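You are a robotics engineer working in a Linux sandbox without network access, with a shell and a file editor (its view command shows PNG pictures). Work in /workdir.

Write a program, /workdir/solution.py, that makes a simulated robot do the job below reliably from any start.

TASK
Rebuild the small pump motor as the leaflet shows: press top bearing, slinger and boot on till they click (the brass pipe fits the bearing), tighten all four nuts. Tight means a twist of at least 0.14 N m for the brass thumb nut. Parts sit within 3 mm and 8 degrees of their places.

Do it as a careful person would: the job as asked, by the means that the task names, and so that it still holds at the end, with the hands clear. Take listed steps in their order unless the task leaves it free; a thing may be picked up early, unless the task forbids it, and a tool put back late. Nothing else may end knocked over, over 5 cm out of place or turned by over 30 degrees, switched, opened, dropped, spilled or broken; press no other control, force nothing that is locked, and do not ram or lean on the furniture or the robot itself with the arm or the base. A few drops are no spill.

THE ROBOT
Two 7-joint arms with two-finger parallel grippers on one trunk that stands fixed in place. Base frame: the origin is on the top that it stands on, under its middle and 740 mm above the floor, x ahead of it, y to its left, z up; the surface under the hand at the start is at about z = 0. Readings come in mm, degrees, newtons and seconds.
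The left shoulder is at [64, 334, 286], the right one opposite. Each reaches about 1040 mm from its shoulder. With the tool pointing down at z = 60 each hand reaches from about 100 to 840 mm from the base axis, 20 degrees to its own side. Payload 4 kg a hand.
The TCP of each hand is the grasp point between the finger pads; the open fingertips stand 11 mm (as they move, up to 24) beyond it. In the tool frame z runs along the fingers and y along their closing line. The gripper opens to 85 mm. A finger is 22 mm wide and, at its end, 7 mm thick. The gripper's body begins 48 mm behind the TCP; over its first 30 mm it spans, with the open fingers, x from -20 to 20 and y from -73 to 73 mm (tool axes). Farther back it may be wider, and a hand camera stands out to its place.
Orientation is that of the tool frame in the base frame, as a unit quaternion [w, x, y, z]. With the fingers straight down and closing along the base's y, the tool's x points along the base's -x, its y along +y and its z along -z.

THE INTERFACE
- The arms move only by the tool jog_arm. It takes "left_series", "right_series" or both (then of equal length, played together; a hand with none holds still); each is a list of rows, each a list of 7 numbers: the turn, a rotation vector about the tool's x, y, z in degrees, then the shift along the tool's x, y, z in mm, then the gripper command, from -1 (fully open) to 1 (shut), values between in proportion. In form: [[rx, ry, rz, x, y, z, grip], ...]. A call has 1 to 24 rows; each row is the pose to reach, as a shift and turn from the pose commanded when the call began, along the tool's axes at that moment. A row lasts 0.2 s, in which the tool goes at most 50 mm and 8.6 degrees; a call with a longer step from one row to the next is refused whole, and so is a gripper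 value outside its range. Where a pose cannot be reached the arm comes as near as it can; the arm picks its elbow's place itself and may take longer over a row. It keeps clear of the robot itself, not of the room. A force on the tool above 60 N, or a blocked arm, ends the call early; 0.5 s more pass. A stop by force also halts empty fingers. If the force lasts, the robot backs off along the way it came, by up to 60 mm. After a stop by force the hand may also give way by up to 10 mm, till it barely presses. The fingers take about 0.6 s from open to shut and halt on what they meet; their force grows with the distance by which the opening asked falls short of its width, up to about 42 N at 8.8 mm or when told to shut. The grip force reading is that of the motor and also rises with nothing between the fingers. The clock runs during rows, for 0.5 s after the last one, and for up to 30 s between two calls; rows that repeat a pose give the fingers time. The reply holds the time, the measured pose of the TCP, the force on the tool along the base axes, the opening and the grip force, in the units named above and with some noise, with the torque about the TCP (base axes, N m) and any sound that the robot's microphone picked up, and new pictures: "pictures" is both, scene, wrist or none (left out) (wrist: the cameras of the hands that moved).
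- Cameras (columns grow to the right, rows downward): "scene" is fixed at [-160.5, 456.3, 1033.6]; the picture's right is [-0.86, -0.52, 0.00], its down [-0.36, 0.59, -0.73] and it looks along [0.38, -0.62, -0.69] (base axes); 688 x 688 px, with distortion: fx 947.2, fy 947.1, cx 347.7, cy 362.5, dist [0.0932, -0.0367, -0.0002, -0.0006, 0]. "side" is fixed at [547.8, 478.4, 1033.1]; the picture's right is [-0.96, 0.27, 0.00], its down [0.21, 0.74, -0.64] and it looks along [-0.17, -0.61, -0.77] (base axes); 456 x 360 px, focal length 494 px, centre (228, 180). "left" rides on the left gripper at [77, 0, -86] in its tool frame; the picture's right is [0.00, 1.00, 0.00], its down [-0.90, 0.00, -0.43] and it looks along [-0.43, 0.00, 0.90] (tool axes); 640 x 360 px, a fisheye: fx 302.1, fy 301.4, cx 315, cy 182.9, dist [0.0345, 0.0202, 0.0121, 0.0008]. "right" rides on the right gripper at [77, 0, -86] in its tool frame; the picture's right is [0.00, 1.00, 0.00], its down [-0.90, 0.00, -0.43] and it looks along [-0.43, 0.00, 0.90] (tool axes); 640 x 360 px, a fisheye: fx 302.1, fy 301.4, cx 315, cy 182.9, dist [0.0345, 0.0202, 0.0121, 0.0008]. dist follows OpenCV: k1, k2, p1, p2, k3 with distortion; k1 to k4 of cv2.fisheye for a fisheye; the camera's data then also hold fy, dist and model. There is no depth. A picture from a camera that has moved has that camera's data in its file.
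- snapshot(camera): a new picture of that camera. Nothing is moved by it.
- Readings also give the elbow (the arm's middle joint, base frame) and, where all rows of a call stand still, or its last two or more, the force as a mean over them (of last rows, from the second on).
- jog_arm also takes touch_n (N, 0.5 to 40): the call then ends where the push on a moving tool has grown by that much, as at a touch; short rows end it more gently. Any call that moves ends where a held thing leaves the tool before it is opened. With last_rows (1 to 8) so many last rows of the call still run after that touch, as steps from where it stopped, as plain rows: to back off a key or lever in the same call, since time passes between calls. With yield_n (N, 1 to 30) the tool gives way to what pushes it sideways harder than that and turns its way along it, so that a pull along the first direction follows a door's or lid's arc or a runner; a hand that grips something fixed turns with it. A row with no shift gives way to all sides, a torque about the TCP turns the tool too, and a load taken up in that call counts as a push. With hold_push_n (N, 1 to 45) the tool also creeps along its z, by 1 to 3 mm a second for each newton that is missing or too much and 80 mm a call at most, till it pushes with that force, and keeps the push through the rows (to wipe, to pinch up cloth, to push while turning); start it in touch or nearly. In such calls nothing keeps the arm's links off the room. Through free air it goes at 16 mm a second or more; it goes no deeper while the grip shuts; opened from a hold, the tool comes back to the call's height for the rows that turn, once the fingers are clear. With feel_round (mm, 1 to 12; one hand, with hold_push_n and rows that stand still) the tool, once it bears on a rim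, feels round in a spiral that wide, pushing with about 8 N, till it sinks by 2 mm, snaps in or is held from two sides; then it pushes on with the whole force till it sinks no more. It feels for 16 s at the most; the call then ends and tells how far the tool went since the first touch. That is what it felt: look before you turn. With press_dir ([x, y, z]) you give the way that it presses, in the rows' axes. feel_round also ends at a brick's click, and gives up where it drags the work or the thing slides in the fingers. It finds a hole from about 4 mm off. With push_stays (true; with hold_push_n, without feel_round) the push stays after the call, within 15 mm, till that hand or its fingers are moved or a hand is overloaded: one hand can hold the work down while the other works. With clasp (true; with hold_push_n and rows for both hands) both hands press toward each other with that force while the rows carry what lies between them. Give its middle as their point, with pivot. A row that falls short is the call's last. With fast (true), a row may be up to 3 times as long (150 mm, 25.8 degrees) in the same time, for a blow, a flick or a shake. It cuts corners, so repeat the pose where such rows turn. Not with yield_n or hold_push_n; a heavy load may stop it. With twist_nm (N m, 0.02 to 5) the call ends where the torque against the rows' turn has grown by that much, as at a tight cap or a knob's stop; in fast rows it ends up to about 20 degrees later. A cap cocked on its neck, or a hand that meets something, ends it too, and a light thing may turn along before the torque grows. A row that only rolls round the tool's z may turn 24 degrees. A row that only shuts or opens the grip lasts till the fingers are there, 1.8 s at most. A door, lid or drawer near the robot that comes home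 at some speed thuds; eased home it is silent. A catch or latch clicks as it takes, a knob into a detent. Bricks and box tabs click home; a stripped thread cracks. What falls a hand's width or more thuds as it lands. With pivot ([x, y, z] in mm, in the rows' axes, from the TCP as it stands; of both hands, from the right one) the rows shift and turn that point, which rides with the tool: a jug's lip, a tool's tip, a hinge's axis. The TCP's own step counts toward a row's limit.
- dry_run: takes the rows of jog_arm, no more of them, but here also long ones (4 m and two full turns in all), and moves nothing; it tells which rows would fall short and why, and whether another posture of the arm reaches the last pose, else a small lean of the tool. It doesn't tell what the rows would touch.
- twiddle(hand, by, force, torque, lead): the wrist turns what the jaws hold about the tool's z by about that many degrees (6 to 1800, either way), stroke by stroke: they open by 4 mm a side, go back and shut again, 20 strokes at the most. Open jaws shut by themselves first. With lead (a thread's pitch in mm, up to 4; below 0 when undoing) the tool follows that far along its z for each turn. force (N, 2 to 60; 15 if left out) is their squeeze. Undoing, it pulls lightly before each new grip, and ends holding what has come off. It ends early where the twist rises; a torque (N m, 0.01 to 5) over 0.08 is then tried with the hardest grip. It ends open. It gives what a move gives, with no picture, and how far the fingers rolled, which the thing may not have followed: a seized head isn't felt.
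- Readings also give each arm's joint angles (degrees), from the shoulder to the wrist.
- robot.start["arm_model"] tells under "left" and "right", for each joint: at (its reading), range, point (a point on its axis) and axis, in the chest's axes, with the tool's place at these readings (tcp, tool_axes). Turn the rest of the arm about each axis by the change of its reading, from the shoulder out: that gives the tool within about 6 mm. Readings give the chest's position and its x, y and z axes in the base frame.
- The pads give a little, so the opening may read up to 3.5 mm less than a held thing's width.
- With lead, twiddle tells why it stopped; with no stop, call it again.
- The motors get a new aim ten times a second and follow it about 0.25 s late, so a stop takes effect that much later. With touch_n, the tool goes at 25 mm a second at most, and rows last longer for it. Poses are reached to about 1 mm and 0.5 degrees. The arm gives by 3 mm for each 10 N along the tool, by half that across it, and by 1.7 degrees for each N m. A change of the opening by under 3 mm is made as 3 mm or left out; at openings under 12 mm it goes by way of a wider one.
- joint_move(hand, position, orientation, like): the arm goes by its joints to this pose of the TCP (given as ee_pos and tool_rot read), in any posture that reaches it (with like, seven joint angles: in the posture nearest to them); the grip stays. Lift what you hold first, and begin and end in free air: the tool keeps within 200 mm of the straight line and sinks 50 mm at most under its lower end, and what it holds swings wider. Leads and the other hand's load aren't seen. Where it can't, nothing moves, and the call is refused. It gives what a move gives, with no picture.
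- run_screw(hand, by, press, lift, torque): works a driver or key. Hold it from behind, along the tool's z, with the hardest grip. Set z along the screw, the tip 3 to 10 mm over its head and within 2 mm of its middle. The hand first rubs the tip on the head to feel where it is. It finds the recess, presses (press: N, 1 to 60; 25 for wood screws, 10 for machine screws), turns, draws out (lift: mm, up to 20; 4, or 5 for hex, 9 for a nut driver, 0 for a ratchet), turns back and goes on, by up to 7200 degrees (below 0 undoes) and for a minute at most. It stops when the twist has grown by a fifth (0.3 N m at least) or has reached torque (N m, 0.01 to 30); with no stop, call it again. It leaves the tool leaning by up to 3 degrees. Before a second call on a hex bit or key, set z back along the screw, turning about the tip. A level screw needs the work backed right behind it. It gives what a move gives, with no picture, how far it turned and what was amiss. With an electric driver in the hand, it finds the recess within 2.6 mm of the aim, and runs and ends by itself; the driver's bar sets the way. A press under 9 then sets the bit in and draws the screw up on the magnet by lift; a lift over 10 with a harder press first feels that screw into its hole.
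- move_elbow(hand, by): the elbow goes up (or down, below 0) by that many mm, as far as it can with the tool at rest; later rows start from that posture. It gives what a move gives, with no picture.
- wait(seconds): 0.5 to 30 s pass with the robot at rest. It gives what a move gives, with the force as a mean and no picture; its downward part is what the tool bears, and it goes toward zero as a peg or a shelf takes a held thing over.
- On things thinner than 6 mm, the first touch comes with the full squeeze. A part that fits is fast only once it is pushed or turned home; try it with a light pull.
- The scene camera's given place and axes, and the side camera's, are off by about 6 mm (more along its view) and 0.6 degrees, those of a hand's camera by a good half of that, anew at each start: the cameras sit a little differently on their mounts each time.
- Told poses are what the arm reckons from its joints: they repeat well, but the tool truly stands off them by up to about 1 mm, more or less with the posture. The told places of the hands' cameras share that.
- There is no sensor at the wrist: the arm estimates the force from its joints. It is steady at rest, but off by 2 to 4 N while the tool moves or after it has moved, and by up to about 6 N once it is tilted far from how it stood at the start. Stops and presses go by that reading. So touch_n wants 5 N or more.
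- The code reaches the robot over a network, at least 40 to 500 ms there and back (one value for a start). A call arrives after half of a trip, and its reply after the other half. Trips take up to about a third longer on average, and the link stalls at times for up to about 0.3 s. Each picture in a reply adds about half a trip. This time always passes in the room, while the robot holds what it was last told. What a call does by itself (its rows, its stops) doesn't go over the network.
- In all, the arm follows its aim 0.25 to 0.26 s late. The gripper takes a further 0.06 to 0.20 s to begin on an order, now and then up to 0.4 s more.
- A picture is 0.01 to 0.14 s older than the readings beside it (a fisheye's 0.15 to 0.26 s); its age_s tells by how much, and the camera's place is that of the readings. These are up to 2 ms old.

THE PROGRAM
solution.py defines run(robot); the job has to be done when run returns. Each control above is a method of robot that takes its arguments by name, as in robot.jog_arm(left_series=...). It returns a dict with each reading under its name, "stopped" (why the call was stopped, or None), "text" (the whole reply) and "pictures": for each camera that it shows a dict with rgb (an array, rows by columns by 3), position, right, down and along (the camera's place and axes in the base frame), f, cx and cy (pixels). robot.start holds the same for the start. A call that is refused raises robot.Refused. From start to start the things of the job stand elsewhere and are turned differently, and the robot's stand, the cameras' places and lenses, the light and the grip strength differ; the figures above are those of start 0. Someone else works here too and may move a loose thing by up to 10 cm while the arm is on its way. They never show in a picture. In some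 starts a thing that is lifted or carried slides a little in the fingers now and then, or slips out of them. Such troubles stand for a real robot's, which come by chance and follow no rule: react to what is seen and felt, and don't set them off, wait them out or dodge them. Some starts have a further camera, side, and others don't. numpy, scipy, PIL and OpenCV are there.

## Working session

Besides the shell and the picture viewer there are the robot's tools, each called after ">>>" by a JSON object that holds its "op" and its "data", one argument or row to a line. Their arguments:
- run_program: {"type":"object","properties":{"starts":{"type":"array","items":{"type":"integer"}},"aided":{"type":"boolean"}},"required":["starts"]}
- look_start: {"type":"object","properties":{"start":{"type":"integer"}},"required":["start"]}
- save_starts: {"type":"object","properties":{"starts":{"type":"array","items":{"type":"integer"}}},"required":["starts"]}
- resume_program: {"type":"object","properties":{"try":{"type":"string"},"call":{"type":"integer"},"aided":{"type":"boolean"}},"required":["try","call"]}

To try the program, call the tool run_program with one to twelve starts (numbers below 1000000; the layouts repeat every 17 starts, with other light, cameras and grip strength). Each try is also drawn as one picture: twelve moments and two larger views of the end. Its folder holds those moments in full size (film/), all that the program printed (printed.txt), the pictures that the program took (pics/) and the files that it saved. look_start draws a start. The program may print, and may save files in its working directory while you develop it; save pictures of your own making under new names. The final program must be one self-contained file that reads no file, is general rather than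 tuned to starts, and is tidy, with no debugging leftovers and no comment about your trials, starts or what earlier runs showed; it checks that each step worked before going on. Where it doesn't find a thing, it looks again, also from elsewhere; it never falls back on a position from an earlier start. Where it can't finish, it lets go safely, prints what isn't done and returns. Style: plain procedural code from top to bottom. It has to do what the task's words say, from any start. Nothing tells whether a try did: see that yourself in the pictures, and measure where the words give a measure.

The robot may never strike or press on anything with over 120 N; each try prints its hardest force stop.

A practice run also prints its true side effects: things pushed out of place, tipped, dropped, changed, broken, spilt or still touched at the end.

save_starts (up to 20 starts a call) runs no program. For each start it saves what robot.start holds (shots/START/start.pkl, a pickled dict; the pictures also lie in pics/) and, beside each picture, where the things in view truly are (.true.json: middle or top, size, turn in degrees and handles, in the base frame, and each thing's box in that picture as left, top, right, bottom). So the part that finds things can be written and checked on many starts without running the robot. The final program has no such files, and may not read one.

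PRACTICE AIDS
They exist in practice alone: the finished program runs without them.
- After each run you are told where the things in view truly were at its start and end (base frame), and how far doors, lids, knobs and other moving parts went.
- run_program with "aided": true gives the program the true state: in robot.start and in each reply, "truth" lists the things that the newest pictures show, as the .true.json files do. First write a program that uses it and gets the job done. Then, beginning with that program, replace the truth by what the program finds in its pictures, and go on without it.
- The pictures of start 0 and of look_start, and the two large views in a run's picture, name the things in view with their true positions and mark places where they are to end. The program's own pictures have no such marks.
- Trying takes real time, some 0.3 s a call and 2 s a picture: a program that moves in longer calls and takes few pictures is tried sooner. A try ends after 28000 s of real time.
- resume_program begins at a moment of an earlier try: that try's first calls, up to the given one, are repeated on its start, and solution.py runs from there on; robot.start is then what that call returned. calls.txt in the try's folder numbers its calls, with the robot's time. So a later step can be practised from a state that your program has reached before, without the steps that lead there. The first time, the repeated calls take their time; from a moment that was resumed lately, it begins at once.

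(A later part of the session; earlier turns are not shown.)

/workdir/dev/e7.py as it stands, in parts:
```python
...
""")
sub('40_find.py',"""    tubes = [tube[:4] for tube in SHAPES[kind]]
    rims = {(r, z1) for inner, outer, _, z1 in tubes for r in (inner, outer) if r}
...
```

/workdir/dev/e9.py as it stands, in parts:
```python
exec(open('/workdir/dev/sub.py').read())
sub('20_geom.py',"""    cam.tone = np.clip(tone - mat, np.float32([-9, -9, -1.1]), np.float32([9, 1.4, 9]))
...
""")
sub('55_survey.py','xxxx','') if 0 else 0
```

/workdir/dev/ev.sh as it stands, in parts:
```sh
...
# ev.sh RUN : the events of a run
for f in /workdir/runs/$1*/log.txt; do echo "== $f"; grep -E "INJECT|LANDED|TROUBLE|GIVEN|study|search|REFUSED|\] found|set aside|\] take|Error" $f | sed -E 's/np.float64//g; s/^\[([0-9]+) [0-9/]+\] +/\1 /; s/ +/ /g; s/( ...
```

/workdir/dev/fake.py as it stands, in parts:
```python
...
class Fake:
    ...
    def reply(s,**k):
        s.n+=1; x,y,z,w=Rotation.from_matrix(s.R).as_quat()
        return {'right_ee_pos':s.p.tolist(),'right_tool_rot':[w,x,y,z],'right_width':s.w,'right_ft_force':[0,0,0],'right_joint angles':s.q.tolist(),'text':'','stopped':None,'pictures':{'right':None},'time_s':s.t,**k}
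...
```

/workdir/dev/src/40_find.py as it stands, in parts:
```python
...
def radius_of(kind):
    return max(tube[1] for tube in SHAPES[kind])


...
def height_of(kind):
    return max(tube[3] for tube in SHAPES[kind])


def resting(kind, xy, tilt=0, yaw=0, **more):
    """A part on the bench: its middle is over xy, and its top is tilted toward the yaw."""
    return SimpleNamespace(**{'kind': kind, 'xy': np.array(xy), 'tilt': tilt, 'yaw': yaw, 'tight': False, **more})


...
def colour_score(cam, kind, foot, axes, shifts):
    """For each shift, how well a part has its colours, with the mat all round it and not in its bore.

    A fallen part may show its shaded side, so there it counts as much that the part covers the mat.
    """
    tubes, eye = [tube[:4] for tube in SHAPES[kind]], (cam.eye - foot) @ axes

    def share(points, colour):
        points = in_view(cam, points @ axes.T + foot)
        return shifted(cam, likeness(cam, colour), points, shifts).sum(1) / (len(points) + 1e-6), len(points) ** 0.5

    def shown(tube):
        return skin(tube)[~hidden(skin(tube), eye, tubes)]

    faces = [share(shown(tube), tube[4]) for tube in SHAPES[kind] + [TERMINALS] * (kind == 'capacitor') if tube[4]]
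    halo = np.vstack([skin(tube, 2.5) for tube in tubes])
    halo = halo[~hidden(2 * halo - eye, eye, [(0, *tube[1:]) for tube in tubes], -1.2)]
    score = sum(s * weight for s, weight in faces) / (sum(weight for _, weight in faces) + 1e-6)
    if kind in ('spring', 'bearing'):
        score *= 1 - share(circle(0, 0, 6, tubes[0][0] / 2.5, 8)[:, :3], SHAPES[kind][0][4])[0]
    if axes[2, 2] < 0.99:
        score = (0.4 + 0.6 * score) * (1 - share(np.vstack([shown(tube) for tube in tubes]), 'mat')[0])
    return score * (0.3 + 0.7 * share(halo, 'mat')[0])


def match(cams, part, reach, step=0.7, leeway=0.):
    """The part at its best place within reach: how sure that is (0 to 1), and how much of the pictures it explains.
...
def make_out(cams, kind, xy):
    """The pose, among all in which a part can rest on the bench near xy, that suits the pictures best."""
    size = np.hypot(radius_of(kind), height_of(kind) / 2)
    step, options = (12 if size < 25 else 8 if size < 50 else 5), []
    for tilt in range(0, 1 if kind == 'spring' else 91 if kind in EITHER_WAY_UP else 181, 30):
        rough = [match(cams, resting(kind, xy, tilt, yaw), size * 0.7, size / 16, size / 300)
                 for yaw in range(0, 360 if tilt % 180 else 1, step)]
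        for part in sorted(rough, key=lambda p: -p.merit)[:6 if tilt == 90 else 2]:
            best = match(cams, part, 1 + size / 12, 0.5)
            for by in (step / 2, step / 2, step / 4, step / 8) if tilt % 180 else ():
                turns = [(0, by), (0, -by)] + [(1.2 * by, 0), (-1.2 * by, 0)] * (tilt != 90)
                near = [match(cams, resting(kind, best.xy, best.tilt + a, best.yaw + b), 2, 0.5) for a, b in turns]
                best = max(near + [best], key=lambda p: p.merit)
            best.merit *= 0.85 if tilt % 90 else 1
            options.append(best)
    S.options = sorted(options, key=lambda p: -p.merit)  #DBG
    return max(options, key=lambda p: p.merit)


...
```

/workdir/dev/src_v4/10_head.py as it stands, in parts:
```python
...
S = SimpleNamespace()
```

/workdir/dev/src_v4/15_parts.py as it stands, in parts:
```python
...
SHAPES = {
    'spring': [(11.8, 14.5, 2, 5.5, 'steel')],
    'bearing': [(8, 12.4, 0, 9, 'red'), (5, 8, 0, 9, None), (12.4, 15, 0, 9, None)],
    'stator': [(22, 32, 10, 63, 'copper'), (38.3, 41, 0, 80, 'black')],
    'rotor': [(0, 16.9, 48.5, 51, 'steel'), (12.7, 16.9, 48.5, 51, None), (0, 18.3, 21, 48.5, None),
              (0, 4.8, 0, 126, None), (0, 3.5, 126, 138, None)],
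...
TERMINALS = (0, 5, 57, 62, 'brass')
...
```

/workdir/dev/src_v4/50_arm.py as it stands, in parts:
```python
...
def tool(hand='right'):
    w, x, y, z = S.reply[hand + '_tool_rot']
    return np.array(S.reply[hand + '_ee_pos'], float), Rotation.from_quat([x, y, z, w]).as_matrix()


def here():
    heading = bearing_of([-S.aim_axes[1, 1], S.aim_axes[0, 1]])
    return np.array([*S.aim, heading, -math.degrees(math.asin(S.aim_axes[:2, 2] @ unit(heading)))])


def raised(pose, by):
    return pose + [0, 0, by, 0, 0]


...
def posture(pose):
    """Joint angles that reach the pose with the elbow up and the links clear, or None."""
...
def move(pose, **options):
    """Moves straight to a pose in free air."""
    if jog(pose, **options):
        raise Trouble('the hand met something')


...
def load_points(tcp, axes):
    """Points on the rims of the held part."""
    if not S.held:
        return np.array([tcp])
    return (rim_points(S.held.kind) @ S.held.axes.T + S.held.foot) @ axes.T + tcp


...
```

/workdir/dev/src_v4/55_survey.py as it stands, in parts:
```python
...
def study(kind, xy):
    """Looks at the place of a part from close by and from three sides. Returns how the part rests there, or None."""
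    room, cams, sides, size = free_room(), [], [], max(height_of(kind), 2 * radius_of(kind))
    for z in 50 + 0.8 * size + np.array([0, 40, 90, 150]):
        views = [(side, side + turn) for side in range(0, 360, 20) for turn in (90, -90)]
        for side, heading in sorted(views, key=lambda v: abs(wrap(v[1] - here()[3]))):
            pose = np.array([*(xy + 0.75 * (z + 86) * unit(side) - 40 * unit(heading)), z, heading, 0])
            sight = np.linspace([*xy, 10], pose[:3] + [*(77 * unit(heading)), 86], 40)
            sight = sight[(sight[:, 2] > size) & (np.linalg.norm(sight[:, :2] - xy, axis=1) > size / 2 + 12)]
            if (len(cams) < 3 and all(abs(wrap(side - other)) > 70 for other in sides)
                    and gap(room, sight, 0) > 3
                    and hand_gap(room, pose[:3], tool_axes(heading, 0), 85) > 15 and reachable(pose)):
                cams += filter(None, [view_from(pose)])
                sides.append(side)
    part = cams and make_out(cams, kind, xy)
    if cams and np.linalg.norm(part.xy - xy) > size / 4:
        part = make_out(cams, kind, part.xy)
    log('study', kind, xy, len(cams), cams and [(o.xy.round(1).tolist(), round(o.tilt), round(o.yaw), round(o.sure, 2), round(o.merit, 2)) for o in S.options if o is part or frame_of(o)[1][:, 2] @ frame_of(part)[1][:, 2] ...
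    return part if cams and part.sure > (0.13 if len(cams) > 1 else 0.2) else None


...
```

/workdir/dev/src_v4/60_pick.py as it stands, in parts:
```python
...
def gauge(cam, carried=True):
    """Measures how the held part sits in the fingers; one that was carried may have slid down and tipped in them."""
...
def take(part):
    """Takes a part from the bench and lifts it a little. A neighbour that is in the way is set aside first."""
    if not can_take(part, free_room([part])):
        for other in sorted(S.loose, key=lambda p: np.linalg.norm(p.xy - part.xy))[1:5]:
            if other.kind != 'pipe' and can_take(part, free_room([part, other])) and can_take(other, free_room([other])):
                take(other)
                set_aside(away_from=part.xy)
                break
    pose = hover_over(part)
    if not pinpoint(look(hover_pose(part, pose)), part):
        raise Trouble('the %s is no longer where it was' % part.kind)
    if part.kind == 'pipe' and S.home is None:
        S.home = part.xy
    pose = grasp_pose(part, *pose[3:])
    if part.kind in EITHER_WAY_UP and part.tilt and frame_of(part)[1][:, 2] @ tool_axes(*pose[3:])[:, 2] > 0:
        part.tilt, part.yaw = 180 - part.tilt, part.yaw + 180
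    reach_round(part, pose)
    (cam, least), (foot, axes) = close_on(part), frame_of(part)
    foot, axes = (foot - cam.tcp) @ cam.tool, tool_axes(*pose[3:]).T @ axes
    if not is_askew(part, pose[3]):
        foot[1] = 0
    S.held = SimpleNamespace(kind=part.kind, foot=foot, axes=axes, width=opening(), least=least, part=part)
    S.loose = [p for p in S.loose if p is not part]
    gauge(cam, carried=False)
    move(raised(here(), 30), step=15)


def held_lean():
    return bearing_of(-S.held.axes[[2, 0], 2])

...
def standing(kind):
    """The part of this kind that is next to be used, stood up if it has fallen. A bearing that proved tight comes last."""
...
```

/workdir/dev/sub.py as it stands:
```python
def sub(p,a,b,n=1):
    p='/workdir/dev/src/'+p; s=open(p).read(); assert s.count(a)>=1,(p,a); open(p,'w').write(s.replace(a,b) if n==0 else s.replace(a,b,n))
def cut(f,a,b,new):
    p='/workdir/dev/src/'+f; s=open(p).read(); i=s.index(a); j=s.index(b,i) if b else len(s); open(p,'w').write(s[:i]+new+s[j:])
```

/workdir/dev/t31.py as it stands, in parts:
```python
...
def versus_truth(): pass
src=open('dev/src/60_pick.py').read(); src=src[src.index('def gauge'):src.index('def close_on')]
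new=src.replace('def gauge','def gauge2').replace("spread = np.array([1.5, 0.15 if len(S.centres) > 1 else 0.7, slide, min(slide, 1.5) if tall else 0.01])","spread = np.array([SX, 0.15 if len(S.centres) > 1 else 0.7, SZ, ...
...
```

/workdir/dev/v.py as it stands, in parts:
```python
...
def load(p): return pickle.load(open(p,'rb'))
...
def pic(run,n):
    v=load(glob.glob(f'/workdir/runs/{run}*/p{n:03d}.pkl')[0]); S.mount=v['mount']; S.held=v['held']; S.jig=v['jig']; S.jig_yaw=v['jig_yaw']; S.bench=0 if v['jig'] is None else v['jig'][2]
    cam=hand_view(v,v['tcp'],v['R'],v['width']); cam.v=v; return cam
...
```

View /workdir/v/a.png

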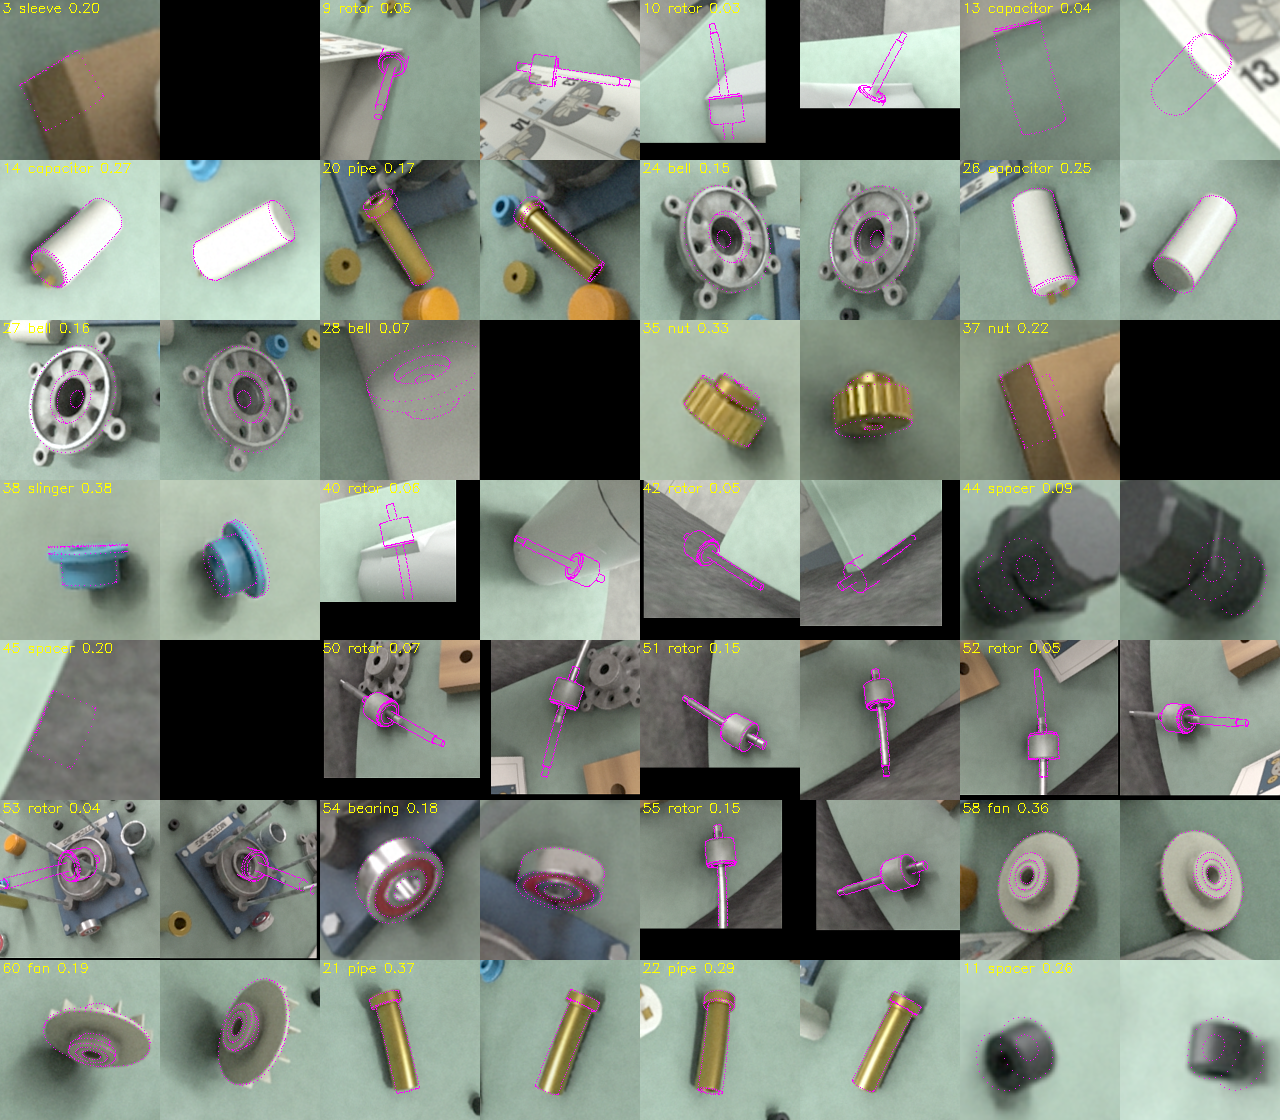

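```bash
cd /workdir && export OMP_NUM_THREADS=1 && python3 - <<'E'
exec(open('/workdir/dev/sub.py').read())
sub('40_find.py','''        score = (0.4 + 0.6 * score) * (1 - share(np.vstack([shown(tube) for tube in tubes]), 'mat')[0])
''','''        body = np.vstack([shown(tube) for tube in tubes])
        score = (0.3 + 0.7 * score) * np.maximum(1 - share(body, 'mat')[0], share(body, SHAPES[kind][0][4])[0])
''')
sub('40_find.py','''size * 0.7, size / 16, size / 300)''','''size, size / 16, size / 300)''')
sub('40_find.py','so there it counts as much that the part covers the mat.','so there it also counts that the part covers the mat.')
E
sed -i '/part=make_out(cams,kind,part.xy)/d' dev/t41.py
time python3 dev/t41.py | sort -n | cut -c1-165
```

```text
 0 027_start13   bearing   n3 xy [171.  30.] tilt   0 yaw    0 sure 0.50 edges 0.65 merit 6.07 | rival tilt  90 0.27 | 4s  was [171.0, 30.5], 0, 0, (0.5), (6.06)), (
 1 027_start13   nut       n3 xy [88. 36.] tilt 180 yaw    0 sure 0.18 edges 0.33 merit 1.74 | rival tilt  90 0.63 | 4s  was [87.6, 36.4], 180, 0, (0.15), (1.47)), (
 2 027_start13   nut       n2 xy [ 91. -66.] tilt   0 yaw    0 sure 0.68 edges 0.75 merit 4.44 | rival tilt 157 0.68 | 3s  was [90.6, -66.0], 0, 0, (0.68), (4.44)), 
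 3 027_start13   sleeve    n1 xy [418. 372.] tilt  90 yaw   14 sure 0.19 edges 0.39 merit 0.95 | rival tilt  53 0.84 | 1s  was [418.3, 371.5], 90, 12, (0.17), (0.84)
 4 027_start6    spring    n3 xy [ 340. -131.] tilt   0 yaw    0 sure 0.48 edges 0.52 merit 4.58 | rival tilt   0 1.00 | 0s  was [339.8, -131.3], 0, 0, (0.48), (4.58
 5 027_start6    spacer    n3 xy [ 289. -125.] tilt   0 yaw    0 sure 0.50 edges 0.67 merit 3.89 | rival tilt  90 0.45 | 2s  was [288.2, -124.6], 0, 0, (0.5), (3.88)
 6 027_start6    bearing   n3 xy [ 428. -323.] tilt   0 yaw    0 sure 0.36 edges 0.60 merit 4.35 | rival tilt  90 0.28 | 4s  was [428.3, -322.6], 0, 0, (0.36), (4.34
 7 027_start6    slinger   n3 xy [ 356. -411.] tilt   0 yaw    0 sure 0.37 edges 0.61 merit 3.62 | rival tilt 180 0.52 | 5s  was [356.3, -411.4], 0, 0, (0.37), (3.62
 8 028_start11   bearing   n3 xy [ 277. -122.] tilt   0 yaw    0 sure 0.54 edges 0.69 merit 6.60 | rival tilt  90 0.28 | 4s  was [276.8, -122.5], 0, 0, (0.54), (6.61
 9 028_start11   rotor     n2 xy [ 592. -202.] tilt  60 yaw   36 sure 0.05 edges 0.13 merit 0.56 | rival tilt  90 0.96 | 18s  was [623.2, -219.9], 90, 152, (0.06), (
10 028_start11   rotor     n3 xy [   9. -339.] tilt  90 yaw  146 sure 0.04 edges 0.10 merit 0.57 | rival tilt   0 0.56 | 27s  was [8.8, -338.4], 90, 146, (0.07), (1.
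11 028_start11   spacer    n3 xy [ 158. -523.] tilt  90 yaw  272 sure 0.34 edges 0.59 merit 2.64 | rival tilt   0 0.78 | 2s  was [157.5, -522.8], 90, 273, (0.41), (3
12 028_start11   slinger   n2 xy [ 148. -557.] tilt   0 yaw    0 sure 0.41 edges 0.65 merit 3.49 | rival tilt 180 0.47 | 3s  was [148.3, -557.2], 0, 0, (0.42), (3.51
13 028_start11   capacitor n2 xy [ 629. -204.] tilt  61 yaw  216 sure 0.04 edges 0.13 merit 0.32 | rival tilt  60 0.95 | 6s  was [640.2, -174.8], 60, 262, (0.07), (0
14 028_start11   capacitor n2 xy [  80. -529.] tilt  90 yaw   50 sure 0.24 edges 0.54 merit 2.38 | rival tilt  90 0.78 | 5s  was [79.9, -529.5], 90, 49, (0.19), (1.9
15 028_start13   bearing   n3 xy [ 197. -188.] tilt   0 yaw    0 sure 0.38 edges 0.63 merit 4.63 | rival tilt  90 0.33 | 4s  was [197.3, -188.4], 0, 0, (0.38), (4.64
16 028_start13   fan       n2 xy [ 210. -252.] tilt   0 yaw    0 sure 0.26 edges 0.44 merit 2.46 | rival tilt 180 0.51 | 6s  was [209.9, -251.7], 0, 0, (0.26), (2.46
17 028_start13   stator    n1 xy [ -15. -191.] tilt   0 yaw    0 sure 0.26 edges 0.61 merit 2.48 | rival tilt 180 0.52 | 7s  was [-14.9, -191.4], 0, 0, (0.26), (2.48
18 028_start13   rotor     n3 xy [301. -63.] tilt   0 yaw    0 sure 0.29 edges 0.43 merit 4.02 | rival tilt  90 0.15 | 26s  was [301.1, -62.9], 0, 0, (0.29), (4.02))
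19 028_start13   sleeve    n3 xy [242. 133.] tilt   0 yaw    0 sure 0.51 edges 0.67 merit 4.09 | rival tilt  90 0.46 | 2s  was [241.6, 133.0], 0, 0, (0.51), (4.09)),
20 028_start13   pipe      n3 xy [402.  32.] tilt  73 yaw  208 sure 0.17 edges 0.40 merit 1.59 | rival tilt  90 0.51 | 9s  was [402.5, 31.1], 73, 208, (0.16), (1.48)
21 028_start13   pipe      n3 xy [ 273. -115.] tilt  90 yaw  336 sure 0.36 edges 0.53 merit 4.16 | rival tilt  90 0.45 | 9s  was [273.0, -115.0], 90, 336, (0.36), (4
22 028_start13   pipe      n3 xy [240. -94.] tilt  90 yaw  349 sure 0.28 edges 0.49 merit 3.23 | rival tilt  90 0.58 | 9s  was [239.8, -94.3], 90, 349, (0.27), (3.18
23 028_start13   pipe      n3 xy [ 411. -123.] tilt   0 yaw    0 sure 0.49 edges 0.63 merit 5.10 | rival tilt 180 0.36 | 9s  was [411.1, -122.7], 0, 0, (0.49), (5.11
24 028_start13   bell      n3 xy [288. -63.] tilt 180 yaw    0 sure 0.15 edges 0.24 merit 1.73 | rival tilt  23 0.70 | 9s  was [287.0, -63.2], 180, 0, (0.14), (1.65)
25 028_start13   slinger   n3 xy [357. -15.] tilt   0 yaw    0 sure 0.33 edges 0.60 merit 3.27 | rival tilt 180 0.51 | 5s  was [356.9, -15.8], 0, 0, (0.33), (3.26)),
26 028_start13   capacitor n3 xy [208.  -1.] tilt  90 yaw  184 sure 0.22 edges 0.44 merit 2.46 | rival tilt  90 0.95 | 8s  was [208.1, -1.7], 90, 184, (0.21), (2.35)
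27 028_start13   bell      n3 xy [288. -65.] tilt 180 yaw    0 sure 0.15 edges 0.25 merit 1.83 | rival tilt  23 0.81 | 9s  was [288.3, -65.2], 180, 0, (0.15), (1.74)
28 028_start13   bell      n1 xy [683. 211.] tilt 131 yaw  182 sure 0.12 edges 0.20 merit 0.78 | rival tilt 146 0.53 | 3s  was [683.4, 189.3], 131, 182, (0.13), (0.8
29 028_start16   bearing   n3 xy [ 484. -203.] tilt   0 yaw    0 sure 0.54 edges 0.70 merit 6.57 | rival tilt  90 0.28 | 4s  was [483.7, -203.3], 0, 0, (0.54), (6.57
30 028_start16   bearing   n3 xy [ 378. -367.] tilt   0 yaw    0 sure 0.35 edges 0.58 merit 4.30 | rival tilt  90 0.31 | 4s  was [377.9, -367.3], 0, 0, (0.35), (4.29
31 028_start16   pipe      n3 xy [ 298. -342.] tilt  90 yaw  139 sure 0.29 edges 0.56 merit 3.39 | rival tilt  90 0.52 | 9s  was [298.9, -342.7], 90, 139, (0.26), (3
32 028_start16   pipe      n3 xy [185. -31.] tilt  90 yaw  115 sure 0.37 edges 0.65 merit 4.38 | rival tilt  90 0.46 | 9s  was [185.0, -30.7], 90, 115, (0.34), (4.03
33 028_start16   pipe      n3 xy [454. -31.] tilt  90 yaw  292 sure 0.34 edges 0.54 merit 4.08 | rival tilt  90 0.54 | 9s  was [453.3, -30.8], 90, 292, (0.32), (3.88
34 028_start16   pipe      n3 xy [289. -90.] tilt   0 yaw    0 sure 0.55 edges 0.69 merit 5.72 | rival tilt 180 0.35 | 9s  was [289.4, -90.3], 0, 0, (0.55), (5.72)),
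35 028_start16   nut       n3 xy [ 447. -414.] tilt  90 yaw  303 sure 0.32 edges 0.48 merit 3.09 | rival tilt  90 0.77 | 4s  was [446.6, -413.5], 90, 303, (0.3), (2.
36 028_start16   nut       n3 xy [ 203. -630.] tilt   0 yaw    0 sure 0.41 edges 0.74 merit 3.16 | rival tilt 159 0.78 | 4s  was [203.3, -629.7], 0, 0, (0.41), (3.16
37 028_start16   nut       n1 xy [473.  67.] tilt 131 yaw  270 sure 0.21 edges 0.45 merit 1.16 | rival tilt  48 0.81 | 1s  was [473.4, 63.4], 51, 90, (0.22), (1.25))
38 028_start16   slinger   n2 xy [131. -59.] tilt 109 yaw   -6 sure 0.37 edges 0.55 merit 2.69 | rival tilt  90 0.49 | 4s  was [130.6, -59.3], 109, -6, (0.33), (2.4)
39 028_start16   slinger   n3 xy [ 214. -631.] tilt   0 yaw    0 sure 0.42 edges 0.66 merit 4.14 | rival tilt 180 0.42 | 5s  was [214.4, -631.3], 0, 0, (0.42), (4.15
40 028_start7    rotor     n2 xy [  36. -353.] tilt  90 yaw  352 sure 0.05 edges 0.13 merit 0.68 | rival tilt  90 0.70 | 17s  was [-56.3, -269.7], 90, 298, (0.04), (
41 028_start7    fan       n3 xy [ 351. -366.] tilt   0 yaw    0 sure 0.22 edges 0.44 merit 2.45 | rival tilt 180 0.59 | 9s  was [351.3, -365.9], 0, 0, (0.22), (2.44
42 028_start7    rotor     n2 xy [ -48. -721.] tilt  30 yaw  139 sure 0.04 edges 0.11 merit 0.39 | rival tilt  90 0.94 | 17s  was [-33.1, -701.4], 90, 91, (0.05), (0
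43 028_start7    spacer    n3 xy [ 292. -156.] tilt   0 yaw    0 sure 0.53 edges 0.68 merit 4.16 | rival tilt  90 0.43 | 2s  was [291.6, -155.7], 0, 0, (0.53), (4.15
44 028_start7    spacer    n3 xy [237.  76.] tilt  90 yaw  219 sure 0.10 edges 0.20 merit 0.77 | rival tilt  37 0.76 | 2s  was [236.7, 75.5], 90, 219, (0.12), (0.91)
45 028_start7    spacer    n1 xy [ -57. -645.] tilt  67 yaw  183 sure 0.21 edges 0.46 merit 0.87 | rival tilt  30 0.45 | 1s  was [-57.3, -645.4], 67, 183, (0.23), (0
46 029_start211  bearing   n3 xy [ 210. -473.] tilt   0 yaw    0 sure 0.41 edges 0.66 merit 5.00 | rival tilt  90 0.28 | 4s  was [210.5, -472.6], 0, 0, (0.41), (5.0)
47 029_start211  bearing   n3 xy [ 471. -361.] tilt   0 yaw    0 sure 0.52 edges 0.68 merit 6.38 | rival tilt  90 0.27 | 4s  was [471.3, -360.6], 0, 0, (0.52), (6.38
48 029_start211  spacer    n3 xy [ 268. -225.] tilt   0 yaw    0 sure 0.54 edges 0.68 merit 4.22 | rival tilt  90 0.47 | 2s  was [268.2, -225.1], 0, 0, (0.54), (4.2)
49 029_start217  spring    n2 xy [157. 271.] tilt   0 yaw    0 sure 0.54 edges 0.49 merit 4.36 | rival tilt   0 1.00 | 0s  was [156.6, 271.3], 0, 0, (0.54), (4.36))]
50 030_start205  rotor     n2 xy [ 473. -629.] tilt  90 yaw   63 sure 0.07 edges 0.20 merit 0.97 | rival tilt  90 0.76 | 17s  was [472.1, -628.5], 90, 64, (0.14), (1
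51 030_start205  rotor     n2 xy [ 445. -689.] tilt  90 yaw  241 sure 0.13 edges 0.44 merit 1.72 | rival tilt  90 0.43 | 17s  was [407.9, -713.9], 90, 156, (0.06), (
52 030_start205  rotor     n2 xy [ 445. -689.] tilt  90 yaw  241 sure 0.16 edges 0.37 merit 1.74 | rival tilt  90 0.37 | 18s  was [471.6, -627.0], 90, 71, (0.13), (1
53 030_start205  rotor     n3 xy [ 393. -245.] tilt  29 yaw  312 sure 0.04 edges 0.11 merit 0.55 | rival tilt  52 0.88 | 28s  was [422.2, -247.8], 52, 345, (0.06), (
54 030_start205  bearing   n3 xy [ 452. -252.] tilt  90 yaw  184 sure 0.16 edges 0.59 merit 1.89 | rival tilt  23 0.30 | 4s  was [452.1, -251.6], 90, 4, (0.11), (1.2
55 030_start205  rotor     n2 xy [ 446. -688.] tilt  90 yaw  241 sure 0.14 edges 0.39 merit 1.72 | rival tilt 112 0.42 | 17s  was [470.7, -624.1], 90, 78, (0.07), (0
56 030_start206  bearing   n3 xy [ 116. -253.] tilt   0 yaw    0 sure 0.50 edges 0.72 merit 6.12 | rival tilt  90 0.29 | 4s  was [115.5, -253.2], 0, 0, (0.5), (6.12)
57 030_start234  bearing   n3 xy [181.  38.] tilt   0 yaw    0 sure 0.47 edges 0.64 merit 5.69 | rival tilt  90 0.26 | 4s  was [180.7, 38.0], 0, 0, (0.47), (5.69)), 
58 030_start234  fan       n3 xy [470. 125.] tilt 180 yaw    0 sure 0.35 edges 0.51 merit 4.17 | rival tilt   0 0.34 | 10s  was [469.5, 125.2], 180, 0, (0.34), (4.05
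59 030_start234  boot      n2 xy [463.  42.] tilt   0 yaw    0 sure 0.53 edges 0.68 merit 5.31 | rival tilt 180 0.72 | 3s  was [463.5, 41.9], 0, 0, (0.53), (5.31)), 
60 030_start234  fan       n2 xy [ 87. 174.] tilt  90 yaw  200 sure 0.17 edges 0.42 merit 1.82 | rival tilt  90 0.42 | 6s  was [86.9, 174.9], 90, 199, (0.09), (0.98)
real	3m49.075s
user	7m30.181s
sys	0m2.268s
```

```bash
cd /workdir && cat dev/fake.py; cat dev/fake2.py
```

```text
# offline logic test: python3 dev/fake.py [layouts]
exec(open('dev/v.py').read())
import copy,os
QUIET=not os.environ.get('V')
def states():
    out={}
    for d in sorted(glob.glob('runs/02[23]_start*')):
        out[int(d.split('start')[1])%17]=load(d+'/state_0.pkl')
    ref=out[0]
    for s,o in load('dev/state007.pkl').items():
        if s not in out:
            n=copy.deepcopy(ref); n.update({k:o[k] for k in ('heights','wall','jig','jig_yaw','bench','loose','corner')})
            for p in n['loose']: p.tight=False; p.yaw=0.
            for p in n['loose']:
                if p.kind=='stator': p.yaw=[t['yaw'] for t in truth(s) if 'stator' in t['name']][0]+180
            out[s]=n
    for o in out.values():
        o['heights'][o['heights']==11]=8
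        o.update(beyond=[],trail=[],refused=[],let_down=[],home=None,bare=None)
        for p in o['loose']: p.tilt=0
        vars(S).update(o); draw_disc(o['heights'],(0,0),50,999); draw_disc(o['heights'],(60,330),50,999)
    return dict(sorted(out.items()))
class Fake:
    class Refused(Exception): pass
    def __init__(s,q):
        s.q=q; s.p,s.R=arm_points(q)[:2]; s.w=85; s.t=0; s.n=0; s.pics=0; s.jm=0; s.short=[]
    def reply(s,**k):
        s.n+=1; x,y,z,w=Rotation.from_matrix(s.R).as_quat()
        return {'right_ee_pos':s.p.tolist(),'right_tool_rot':[w,x,y,z],'right_width':s.w,'right_ft_force':[0,0,0],'right_joint angles':s.q.tolist(),'text':'','stopped':None,'pictures':{'right':None},'time_s':s.t,**k}
    def track(s):
        for i in range(40):
            tcp,axes,points,joints=arm_points(s.q)
            e=np.r_[(s.p-tcp)/300,Rotation.from_matrix(s.R@axes.T).as_rotvec()]
            if abs(e).max()<1e-3: break
            J=np.vstack([np.cross(joints,tcp-points).T/300,joints.T]); st=J.T@np.linalg.solve(J@J.T+1e-4*np.eye(6),e)
            s.q=np.clip(s.q+np.degrees(st)*min(1,.2/abs(st).max()),*S.arm.range.T)
        else: s.short.append((STEP[0],s.p.round().tolist(),s.q.round().tolist(),round(abs(e[:3]).max()*300,1),round(abs(e[3:]).max()*57,1)))
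        if arm_points(s.q)[2][[3,5],1].min()<S.wall+50: s.short.append(('wall',STEP[0]))
    def jog_arm(s,right_series,pictures,**k):
        assert 1<=len(right_series)<=24
        rows=np.array(right_series); d=np.diff(np.vstack([np.zeros(7),rows]),axis=0)
        assert np.linalg.norm(d[:,3:6],axis=1).max()<=50 and np.linalg.norm(d[:,:3],axis=1).max()<=8.6
        r=rows[-1]; s.p=s.p+s.R@r[3:6]; s.R=s.R@Rotation.from_rotvec(r[:3],degrees=True).as_matrix(); s.track()
        w=(1-r[6])*42.5
        s.w=w if w>0 else (2*KIND[0] if KIND[0] else 0)
        s.t+=0.2*len(rows)+1; s.pics+=pictures!='none'
        return s.reply(heard='snap')
    def joint_move(s,hand,position,orientation,like):
        s.t+=abs(np.array(like)-s.q).max()/20+1; s.jm+=1
        s.q=np.array(like); s.p=np.array(position); w,x,y,z=orientation; s.R=Rotation.from_quat([x,y,z,w]).as_matrix(); return s.reply()
    def twiddle(s,hand,by,lead,torque):
        turn=-100 if s.q[6]>0 else 100
        s.R=s.R@spin(-turn); s.q[6]+=turn; s.track(); s.w=33
        if by<1700: return s.reply(**{'fingers rolled':min(by,850)})
        s.tw=getattr(s,'tw',0)+1
        return s.reply(**{'fingers rolled':500 if s.tw<5 else 3,'stopped':'the torque asked for'})
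KIND=[None]; STEP=[0]; EV=[]
def note(*a): pass
def keep(*a): pass
def versus_truth(): pass
def hand_view(picture,tcp,axes,width): return SimpleNamespace(tcp=tcp,tool=axes,eye=tcp+axes@[77,0,-86])
def pinpoint(cam,part): return True
def gauge(cam,carried=True): pass
def blank_out(*a): pass
def examine(cams,kind,xy): return resting(kind,xy)
def nameplate(cams,xy): return [p.yaw for p in S.loose if p.kind=='stator'][0],0,0
def in_view(cam,e): return e
def edge_score(*a): return np.array([1.])
def find_tip(cam): pass
def map_bench(cams): pass
def find_parts(*a): return S.loose
_close=close_on
def close_on(part): KIND[0]=span_of(part,here()[3])/2; return _close(part)
def shifted(*a): return np.ones((1,1))
def likeness(*a): pass
_press=press_top
def press_top(*a):
    KIND[0]=None
    global jog
    j=jog
    def jj(pose,**k): return j(raised(pose,6) if k.get('touch_n')==5 else pose,**k)
    jog=jj
    try: return _press(*a)
    finally: jog=j
_tight=is_tight
def is_tight(r): _tight(r); return TIGHT
_aside=set_aside
def set_aside(**k): EV.append('%s:%s(%d)'%(STEP[0],S.held.kind,held_lean())); return _aside(**k)
_route=find_route
ROUTES=[]
def find_route(room,goal,least):
    r=_route(room,goal,least); ROUTES.append(0 if r is None else len(r)); return r
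if __name__=='__main__':
  for s,st in states().items():
    if sys.argv[1:] and str(s) not in sys.argv[1:]: continue
    vars(S).clear(); vars(S).update(copy.deepcopy(st)); TIGHT=s%2; EV.clear(); ROUTES.clear()
    pose=np.array([*(S.jig[:2]+[-130,30]),300,0,0]); S.robot=F=Fake(posture(pose)); S.reply=F.reply(); S.aim,S.aim_axes=tool(); t0=time.time(); ok='OK'
    for i,step in enumerate(STEPS):
        STEP[0]=i; log('===',step[0])
        try: step[1](*step[2:])
        except Trouble as e: ok='FAIL %s: %s'%(step[0],e); break
    else:
        get_clear(); view_from([*(S.jig[:2] + [0, -60]), 300, 0, 0])
    print(s,ok,'t %.0f calls %d jm %d pics %d cpu %.0f'%(F.t,F.n,F.jm,F.pics,time.time()-t0),'noroute',ROUTES.count(0),'via',sum(r>3 for r in ROUTES),' '.join(EV),F.short[:3],flush=True)
# righting feasibility on the fake robot
exec(open('dev/fake.py').read().split("if __name__")[0])
_let=let_go; LAST=[None]
def let_go():
    tcp,axes=tool(); a=axes@S.held.axes[:,2]; tilt=math.degrees(math.acos(np.clip(a[2],-1,1)))
    LAST[0]=(0 if tilt<35 else 90 if tilt<135 else 180,bearing_of(a)); EV.append('[%d%s]'%(tilt,' askew'*bool(held_askew()))); _let()
def study(kind,xy): return resting(kind,xy,*LAST[0])
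CASES=[('spacer',90),('sleeve',90),('nut',90),('nut',180),('boot',90),('boot',180),('capacitor',90),('rotor',90),('pipe',90),('fan',180),('stator',90),('slinger',180)]
for s,st in states().items():
    if sys.argv[1:] and str(s) not in sys.argv[1:]: continue
    rng=np.random.default_rng(s); good=[]
    for kind,tilt in CASES:
        vars(S).clear(); vars(S).update(copy.deepcopy(st)); EV.clear(); STEP[0]=''
        done=[x[2] for x in STEPS if x[1] is fit]; done=done[:done.index(kind if kind!='pipe' else 'bell')]; S.fitted=done
        for k in done:
            for p in S.loose:
                if p.kind==k: S.loose=[q for q in S.loose if q is not p]; break
        p=[q for q in S.loose if q.kind==kind][0]; room=free_room([p]); home=p.xy.copy()
        for i in range(200):
            p.tilt=tilt; p.yaw=rng.random()*360; p.xy=home+(S.jig[:2]-home)*rng.random()+rng.normal(size=2)*25; f,a=frame_of(p)
            if gap(room,rim_points(kind)@a.T+f,0)>0 and np.abs(p.xy-S.jig[:2]).max()>65: break
        rel=(p.xy-S.jig[:2]).round(); yaw=round(p.yaw)
        if os.environ.get('K') and os.environ['K']!=kind+str(tilt): continue
        pose=np.array([*(S.jig[:2]+[-130,30]),300,0,0]); S.robot=F=Fake(posture(pose)); S.reply=F.reply(); S.aim,S.aim_axes=tool(); t0=time.time(); ok='OK'
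        try: standing(kind)
        except Trouble as e: ok='FAIL %s'%e
        n=sum(e[0]=='[' for e in EV)
        if ok=='OK' and not F.short and n<4 and time.time()-t0<60: good.append(n)
        else: print(s,kind,tilt,rel,yaw,ok,'cpu %.0f'%(time.time()-t0),' '.join(e for e in EV if e[0]=='['),F.short[:1] or '',flush=True)
    print(s,'good',good,flush=True)
```

```bash
cd /workdir && export OMP_NUM_THREADS=1 && python3 - <<'E'
exec(open('/workdir/dev/sub.py').read())
sub('40_find.py','''    faces = [share(shown(tube), tube[4]) for tube in SHAPES[kind] + [TERMINALS] * (kind == 'capacitor') if tube[4]]
''','''    fallen = axes[2, 2] < 0.99
    marks = [TERMINALS] * (3 if fallen else 1) if kind == 'capacitor' else []
    faces = [share(shown(tube), tube[4]) for tube in SHAPES[kind] + marks if tube[4]]
''')
sub('40_find.py','    if axes[2, 2] < 0.99:\n        body','    if fallen:\n        body')
sub('55_survey.py','''    if cams and np.linalg.norm(part.xy - xy) > size / 4:
        part = make_out(cams, kind, part.xy)
''','')
sub('55_survey.py','part.sure > (0.13 if len(cams) > 1 else 0.2)','part.sure + part.edges / 2 > (0.24 if len(cams) > 1 else 0.5)')
E
python3 dev/t41.py 14 26 | cut -c1-150
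cat > dev/t42.py <<'E'
exec(open('dev/v.py').read())
cams=[pic('030_start205',n) for n in (28,29)]
res=[]
for tilt in range(60,121,5):
    b=max((match(cams,resting('rotor',[447,-688],tilt,yaw),25,2.5,0.1) for yaw in range(225,260,3)),key=lambda p:p.merit)
    b=match(cams,b,3,0.5); print(tilt,b.yaw,b.xy,round(b.sure,2),round(b.edges,2),round(b.merit,2))
E
python3 dev/t42.py
```

```text
14 028_start11   capacitor n2 xy [  80. -529.] tilt  90 yaw   50 sure 0.25 edges 0.54 merit 2.48 | rival tilt  90 0.66 | 7s  was [79.9, -529.5], 90, 4
26 028_start13   capacitor n3 xy [208.  -1.] tilt  90 yaw  184 sure 0.22 edges 0.44 merit 2.46 | rival tilt  90 0.93 | 10s  was [208.1, -1.7], 90, 184
60 237 [ 439.5 -685. ] 0.03 0.12 0.33
65 225 [ 433. -676.] 0.03 0.12 0.38
70 225 [ 434. -677.] 0.04 0.15 0.53
75 237 [ 439. -685.] 0.06 0.22 0.74
80 237 [ 439.5 -685.5] 0.07 0.25 0.91
85 240 [ 440.5 -687.5] 0.11 0.34 1.33
90 234 [ 436.5 -685.5] 0.06 0.21 0.67
95 243 [ 442.5 -687.5] 0.05 0.35 0.59
100 225 [ 428.  -679.5] 0.02 0.15 0.18
105 246 [ 444.5 -682.5] 0.03 0.22 0.29
110 246 [ 452.  -666.5] 0.02 0.17 0.22
115 258 [ 433.5 -675. ] 0.02 0.16 0.18
120 258 [ 424.  -685.5] 0.02 0.2 0.19
```

```bash
cd /workdir && export OMP_NUM_THREADS=1 && python3 - <<'E'
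exec(open('/workdir/dev/sub.py').read())
sub('40_find.py','''        for part in sorted(rough, key=lambda p: -p.merit)[:6 if tilt == 90 else 2]:
''','''        peaks = [p for i, p in enumerate(rough) if p.merit >= max(rough[i - 1].merit, rough[(i + 1) % len(rough)].merit)]
        for part in sorted(peaks, key=lambda p: -p.merit)[:5 if tilt == 90 else 2]:
''')
sub('40_find.py','''(-1.2 * by, 0)] * (tilt != 90)''','''(-1.2 * by, 0)] * (tilt != 90 or size > 50)''')
sub('40_find.py','''best.merit *= 0.85 if tilt % 90 else 1''','''best.merit *= 0.85 if best.tilt % 90 else 1''')
E
python3 dev/t41.py 50 51 52 55 26 14 35 38 20 21 22 31 11 54 60 | sort -n| cut -c1-150
cat > dev/t43.py <<'E'
exec(open('dev/fake2.py').read().split("CASES=")[0])
st=load('runs/030_start205/state_2.pkl')
for kind,xy,yaw in (('bearing',[452.1,-251.6],184),('rotor',[445,-689],241)):
    vars(S).clear(); vars(S).update(copy.deepcopy(st)); EV.clear(); STEP[0]=''
    p=min([q for q in S.loose if q.kind==kind],key=lambda q:-q.xy[1]); p.xy=np.array(xy,float); p.tilt=90; p.yaw=yaw
    if kind=='rotor':
        for q in S.loose:
            if q.kind=='bell': q.xy=np.array([469,-62.])
    pose=np.array([*(S.jig[:2]+[-130,30]),300,0,0]); S.robot=F=Fake(posture(pose)); S.reply=F.reply(); S.aim,S.aim_axes=tool(); t0=time.time(); ok='OK'
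    try: standing(kind)
    except Trouble as e: ok='FAIL %s'%e
    print(kind,ok,EV,S.wall,F.short)
E
V=1 python3 dev/t43.py | grep -v travel
```

```text
take bearing [ 457.18 -251.69   29.58  359.     20.  ] 42.67024262748129
set aside bearing [460.99 -58.84  24.   113.42 -55.  ]
bearing OK [':bearing(-70)', '[15]'] -722.1689151730897 []
take rotor [ 462.24 -657.9    33.03  421.      5.  ] 48.59996340003661
set aside rotor [181.81 -35.82  33.03 161.38   5.  ]
set aside rotor [ 191.05 -618.05   33.03   -1.42    5.  ]
set aside rotor [158.95   6.47  33.03 138.33   5.  ]
set aside rotor [  77.13 -629.42   33.03  200.16    5.  ]
set aside rotor [158.58  21.04  33.03 139.24   5.  ]
set aside rotor [ 175.93 -635.2    33.03   -4.89    5.  ]
set aside rotor [181.58 -21.55  33.03 162.62   5.  ]
set aside rotor [ 206.05 -616.4    33.03    1.23    5.  ]
set aside rotor [174.93   7.53  33.03 136.     5.  ]
set aside rotor [174.51  22.08  33.03 136.99   5.  ]
set aside rotor [ 191.03 -633.58   33.03   -2.27    5.  ]
set aside rotor [ 119.98 -630.76   33.03  177.73    5.  ]
set aside rotor [ 134.95 -632.34   33.03  180.28    5.  ]
rotor FAIL there is no free spot for the rotor [':rotor(95)'] -722.1689151730897 []multiprocessing.pool.RemoteTraceback: 
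"""
Traceback (most recent call last):
  File "/workdir/dev/t41.py", line 7, in one
    part=make_out(cams,kind,xy)
  File "/workdir/dev/src/40_find.py", line 209, in make_out
    turns = [(0, by), (0, -by)] + [(1.2 * by, 0), (-1.2 * by, 0)] * (tilt != 90 or size > 50)
                                  ~~~~~~~~~~~~~~~~~~~~~~~~~~~~~~~~^~~~~~~~~~~~~~~~~~~~~~~~~~~
TypeError: can't multiply sequence by non-int of type 'numpy.bool'
"""

The above exception was the direct cause of the following exception:

Traceback (most recent call last):
  File "/workdir/dev/t41.py", line 17, in <module>
    grid(Pool(2).map(one,idx,1),4)
         ~~~~~~~~~~~^^^^^^^^^^^
TypeError: can't multiply sequence by non-int of type 'numpy.bool'
```

```bash
cd /workdir && export OMP_NUM_THREADS=1 && python3 - <<'E'
exec(open('/workdir/dev/sub.py').read())
sub('40_find.py','''    size = np.hypot(radius_of(kind), height_of(kind) / 2)
''','''    size = math.hypot(radius_of(kind), height_of(kind) / 2)
''')
sub('60_pick.py','''    gauge(cam, carried=False)
    move(raised(here(), 30), step=15)
''','''    gauge(cam, carried=False)
    move(raised(here(), 30), step=15)
    overhang = S.wall - load_points(*tool())[:, 1].min()
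    if overhang > 0:
        move(here() + [0, overhang + 10, 0, 0, 0], step=10)
''')
sub('60_pick.py','''"""Takes a part from the bench and lifts it a little. A neighbour that is in the way is set aside first."""''','''"""Takes a part from the bench and lifts it a little, clear of the wall. A neighbour in the way is set aside first."""''')
E
(python3 dev/t41.py 50 51 52 55 26 14 35 38 20 21 22 31 11 54 60 | sort -n| cut -c1-150; V=1 python3 dev/t43.py | grep -v travel); for r in 028_start11 028_start13 028_start16 028_start7; do echo == $r; grep -E "INJECT|LANDED|TROUBLE|GIVEN|=== step" runs/$r/log.txt | grep -B1 -E "INJECT|LANDED|TROUBLE|GIVEN" | sed -E 's/^\[([0-9]+) [0-9/]+\] +/\1 /; s/ +/ /g' | cut -c1-170 | grep -v "^--"; done
```

```text
11 028_start11   spacer    n3 xy [ 158. -523.] tilt  90 yaw  272 sure 0.34 edges 0.59 merit 2.64 | rival tilt  90 0.82 | 2s  was [157.5, -522.8], 90, 
14 028_start11   capacitor n2 xy [  80. -529.] tilt  90 yaw   50 sure 0.25 edges 0.54 merit 2.48 | rival tilt  90 0.66 | 6s  was [79.9, -529.5], 90, 4
20 028_start13   pipe      n3 xy [402.  32.] tilt  73 yaw  208 sure 0.17 edges 0.40 merit 1.59 | rival tilt 148 0.53 | 9s  was [402.5, 31.1], 73, 208,
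21 028_start13   pipe      n3 xy [ 273. -115.] tilt  90 yaw  337 sure 0.36 edges 0.54 merit 4.12 | rival tilt  90 0.45 | 9s  was [273.0, -115.0], 90, 
22 028_start13   pipe      n3 xy [240. -94.] tilt  90 yaw  349 sure 0.28 edges 0.49 merit 3.23 | rival tilt  90 0.58 | 9s  was [239.8, -94.3], 90, 349
26 028_start13   capacitor n3 xy [208.  -1.] tilt  90 yaw  184 sure 0.22 edges 0.44 merit 2.46 | rival tilt  90 0.93 | 9s  was [208.1, -1.7], 90, 184,
31 028_start16   pipe      n3 xy [ 298. -342.] tilt  90 yaw  139 sure 0.29 edges 0.56 merit 3.39 | rival tilt  90 0.52 | 9s  was [298.9, -342.7], 90, 
35 028_start16   nut       n3 xy [ 447. -414.] tilt  90 yaw  303 sure 0.32 edges 0.47 merit 3.04 | rival tilt  90 0.78 | 4s  was [446.6, -413.5], 90, 
38 028_start16   slinger   n2 xy [131. -59.] tilt 109 yaw  354 sure 0.37 edges 0.55 merit 2.69 | rival tilt 111 0.49 | 3s  was [130.6, -59.3], 109, -6
50 030_start205  rotor     n2 xy [ 475. -628.] tilt  93 yaw   60 sure 0.07 edges 0.22 merit 0.85 | rival tilt  90 0.86 | 17s  was [472.1, -628.5], 90,
51 030_start205  rotor     n2 xy [ 446. -689.] tilt  92 yaw  242 sure 0.13 edges 0.43 merit 1.43 | rival tilt  90 0.55 | 17s  was [407.9, -713.9], 90,
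52 030_start205  rotor     n2 xy [ 445. -689.] tilt  93 yaw  242 sure 0.15 edges 0.34 merit 1.46 | rival tilt  87 0.42 | 17s  was [471.6, -627.0], 90,
54 030_start205  bearing   n3 xy [ 452. -252.] tilt  90 yaw  184 sure 0.16 edges 0.59 merit 1.88 | rival tilt  23 0.30 | 4s  was [452.1, -251.6], 90, 
55 030_start205  rotor     n2 xy [ 445. -688.] tilt  89 yaw  241 sure 0.14 edges 0.39 merit 1.47 | rival tilt 112 0.49 | 17s  was [470.7, -624.1], 90,
60 030_start234  fan       n2 xy [ 87. 174.] tilt  90 yaw  200 sure 0.16 edges 0.42 merit 1.82 | rival tilt  90 0.42 | 6s  was [86.9, 174.9], 90, 199,
take bearing [ 457.18 -251.69   29.58  359.     20.  ] 42.67024262748129
set aside bearing [460.99 -58.84  24.   113.42 -55.  ]
bearing OK [':bearing(-70)', '[15]'] -722.1689151730897 []
take rotor [ 462.24 -657.9    33.03  421.      5.  ] 48.59996340003661
set aside rotor [240.03 -74.85  33.03 176.26   5.  ]
take rotor [251.88 -75.62  28.71 176.26 -45.  ] 48.59996340003661
set aside rotor [256.35 -82.45  45.32 113.15  45.  ]
rotor OK [':rotor(95)', '[90]', ':rotor(45)', '[0]'] -722.1689151730897 []
== 028_start11
40 === step 2 after call 40 fit the bottom bearing
102 INJECT bearing at [-119. 113.] z 210 fitted 1
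105 LANDED bearing [-103. 111. 5.] tilt 0 yaw 96.0 [0.0, 9.0]
105 TROUBLE injected drop of the bearing 
144 === step 3 after call 144 fit the stator
153 TROUBLE the hand met something 
188 === step 4 after call 188 fit the rotor
197 INJECT rotor at [-121. -138.] z 295 fitted 3
200 LANDED rotor [ -24. -145. 18.] tilt 90 yaw 131.0 [-6.0, 43.0]
200 TROUBLE injected drop of the rotor 
262 TROUBLE the rotor was not found 
262 GIVEN UP rotor
== 028_start13
35 === step 2 after call 35 fit the bottom bearing
53 TROUBLE the bearing slipped out of the fingers 
109 === step 3 after call 109 fit the stator
121 TROUBLE the stator slipped out of the fingers 
177 === step 4 after call 177 fit the rotor
187 INJECT rotor at [ -34. -148.] z 291 fitted 3
190 TROUBLE injected drop of the rotor 
255 === step 6 after call 255 fit the sleeve
281 INJECT sleeve at [-93. 76.] z 227 fitted 5
284 TROUBLE injected drop of the sleeve 
357 === step 8 after call 357 set the pipe on the top bearing
367 INJECT pipe at [ 9. -12.] z 287 fitted 7
370 TROUBLE injected drop of the pipe 
495 === step 10 after call 495 put the pipe back
508 TROUBLE something is in the way of the pipe 
516 TROUBLE something is in the way of the pipe 
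562 === step 11 after call 562 fit the end bell
589 INJECT bell at [-13. -56.] z 224 fitted 7
592 LANDED bell [ -42. -133. 16.] tilt 180 yaw 22.0 [0.0, 32.0]
592 TROUBLE injected drop of the bell 
659 TROUBLE the bell was not found 
659 GIVEN UP bell
== 028_start16
41 === step 2 after call 41 fit the bottom bearing
63 TROUBLE the fingers missed the bearing 
127 INJECT bearing at [ -2. -151.] z 194 fitted 1
130 LANDED bearing [ -1. -137. 5.] tilt 0 yaw -118.0 [0.0, 9.0]
130 TROUBLE injected drop of the bearing 
290 === step 8 after call 290 set the pipe on the top bearing
300 INJECT pipe at [ -64. -142.] z 273 fitted 7
303 TROUBLE injected drop of the pipe 
591 === step 17 after call 591 run on nut 2
619 INJECT nut at [ 9. -99.] z 216 fitted 13
622 TROUBLE injected drop of the nut 
689 === step 18 after call 689 run on nut 3
700 INJECT nut at [-39. -31.] z 230 fitted 14
703 LANDED nut [-34. -36. 131.] tilt 0 yaw 12.0 [125.0, 138.0]
703 TROUBLE injected drop of the nut 
720 TROUBLE the hand has no room to take the nut 
736 TROUBLE the hand has no room to take the nut 
751 TROUBLE the hand has no room to take the nut 
751 GIVEN UP nut
764 === step 19 after call 764 run on nut 4
764 TROUBLE the hand has no room to take the nut 
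779 TROUBLE the hand has no room to take the nut 
794 TROUBLE the hand has no room to take the nut 
809 TROUBLE the hand has no room to take the nut 
809 GIVEN UP nut
822 === step 21 after call 822 fit the slinger
834 INJECT slinger at [-10. 6.] z 222 fitted 16
837 TROUBLE injected drop of the slinger 
== 028_start7
117 === step 4 after call 117 fit the rotor
127 INJECT rotor at [ 43. -155.] z 294 fitted 3
130 LANDED rotor [ 5. -91. 21.] tilt 86 yaw 25.0 [-9.0, 52.0]
130 TROUBLE injected drop of the rotor 
177 TROUBLE no way leads to where the hand has to go 
239 TROUBLE the rotor was not found 
239 GIVEN UP rotor
```

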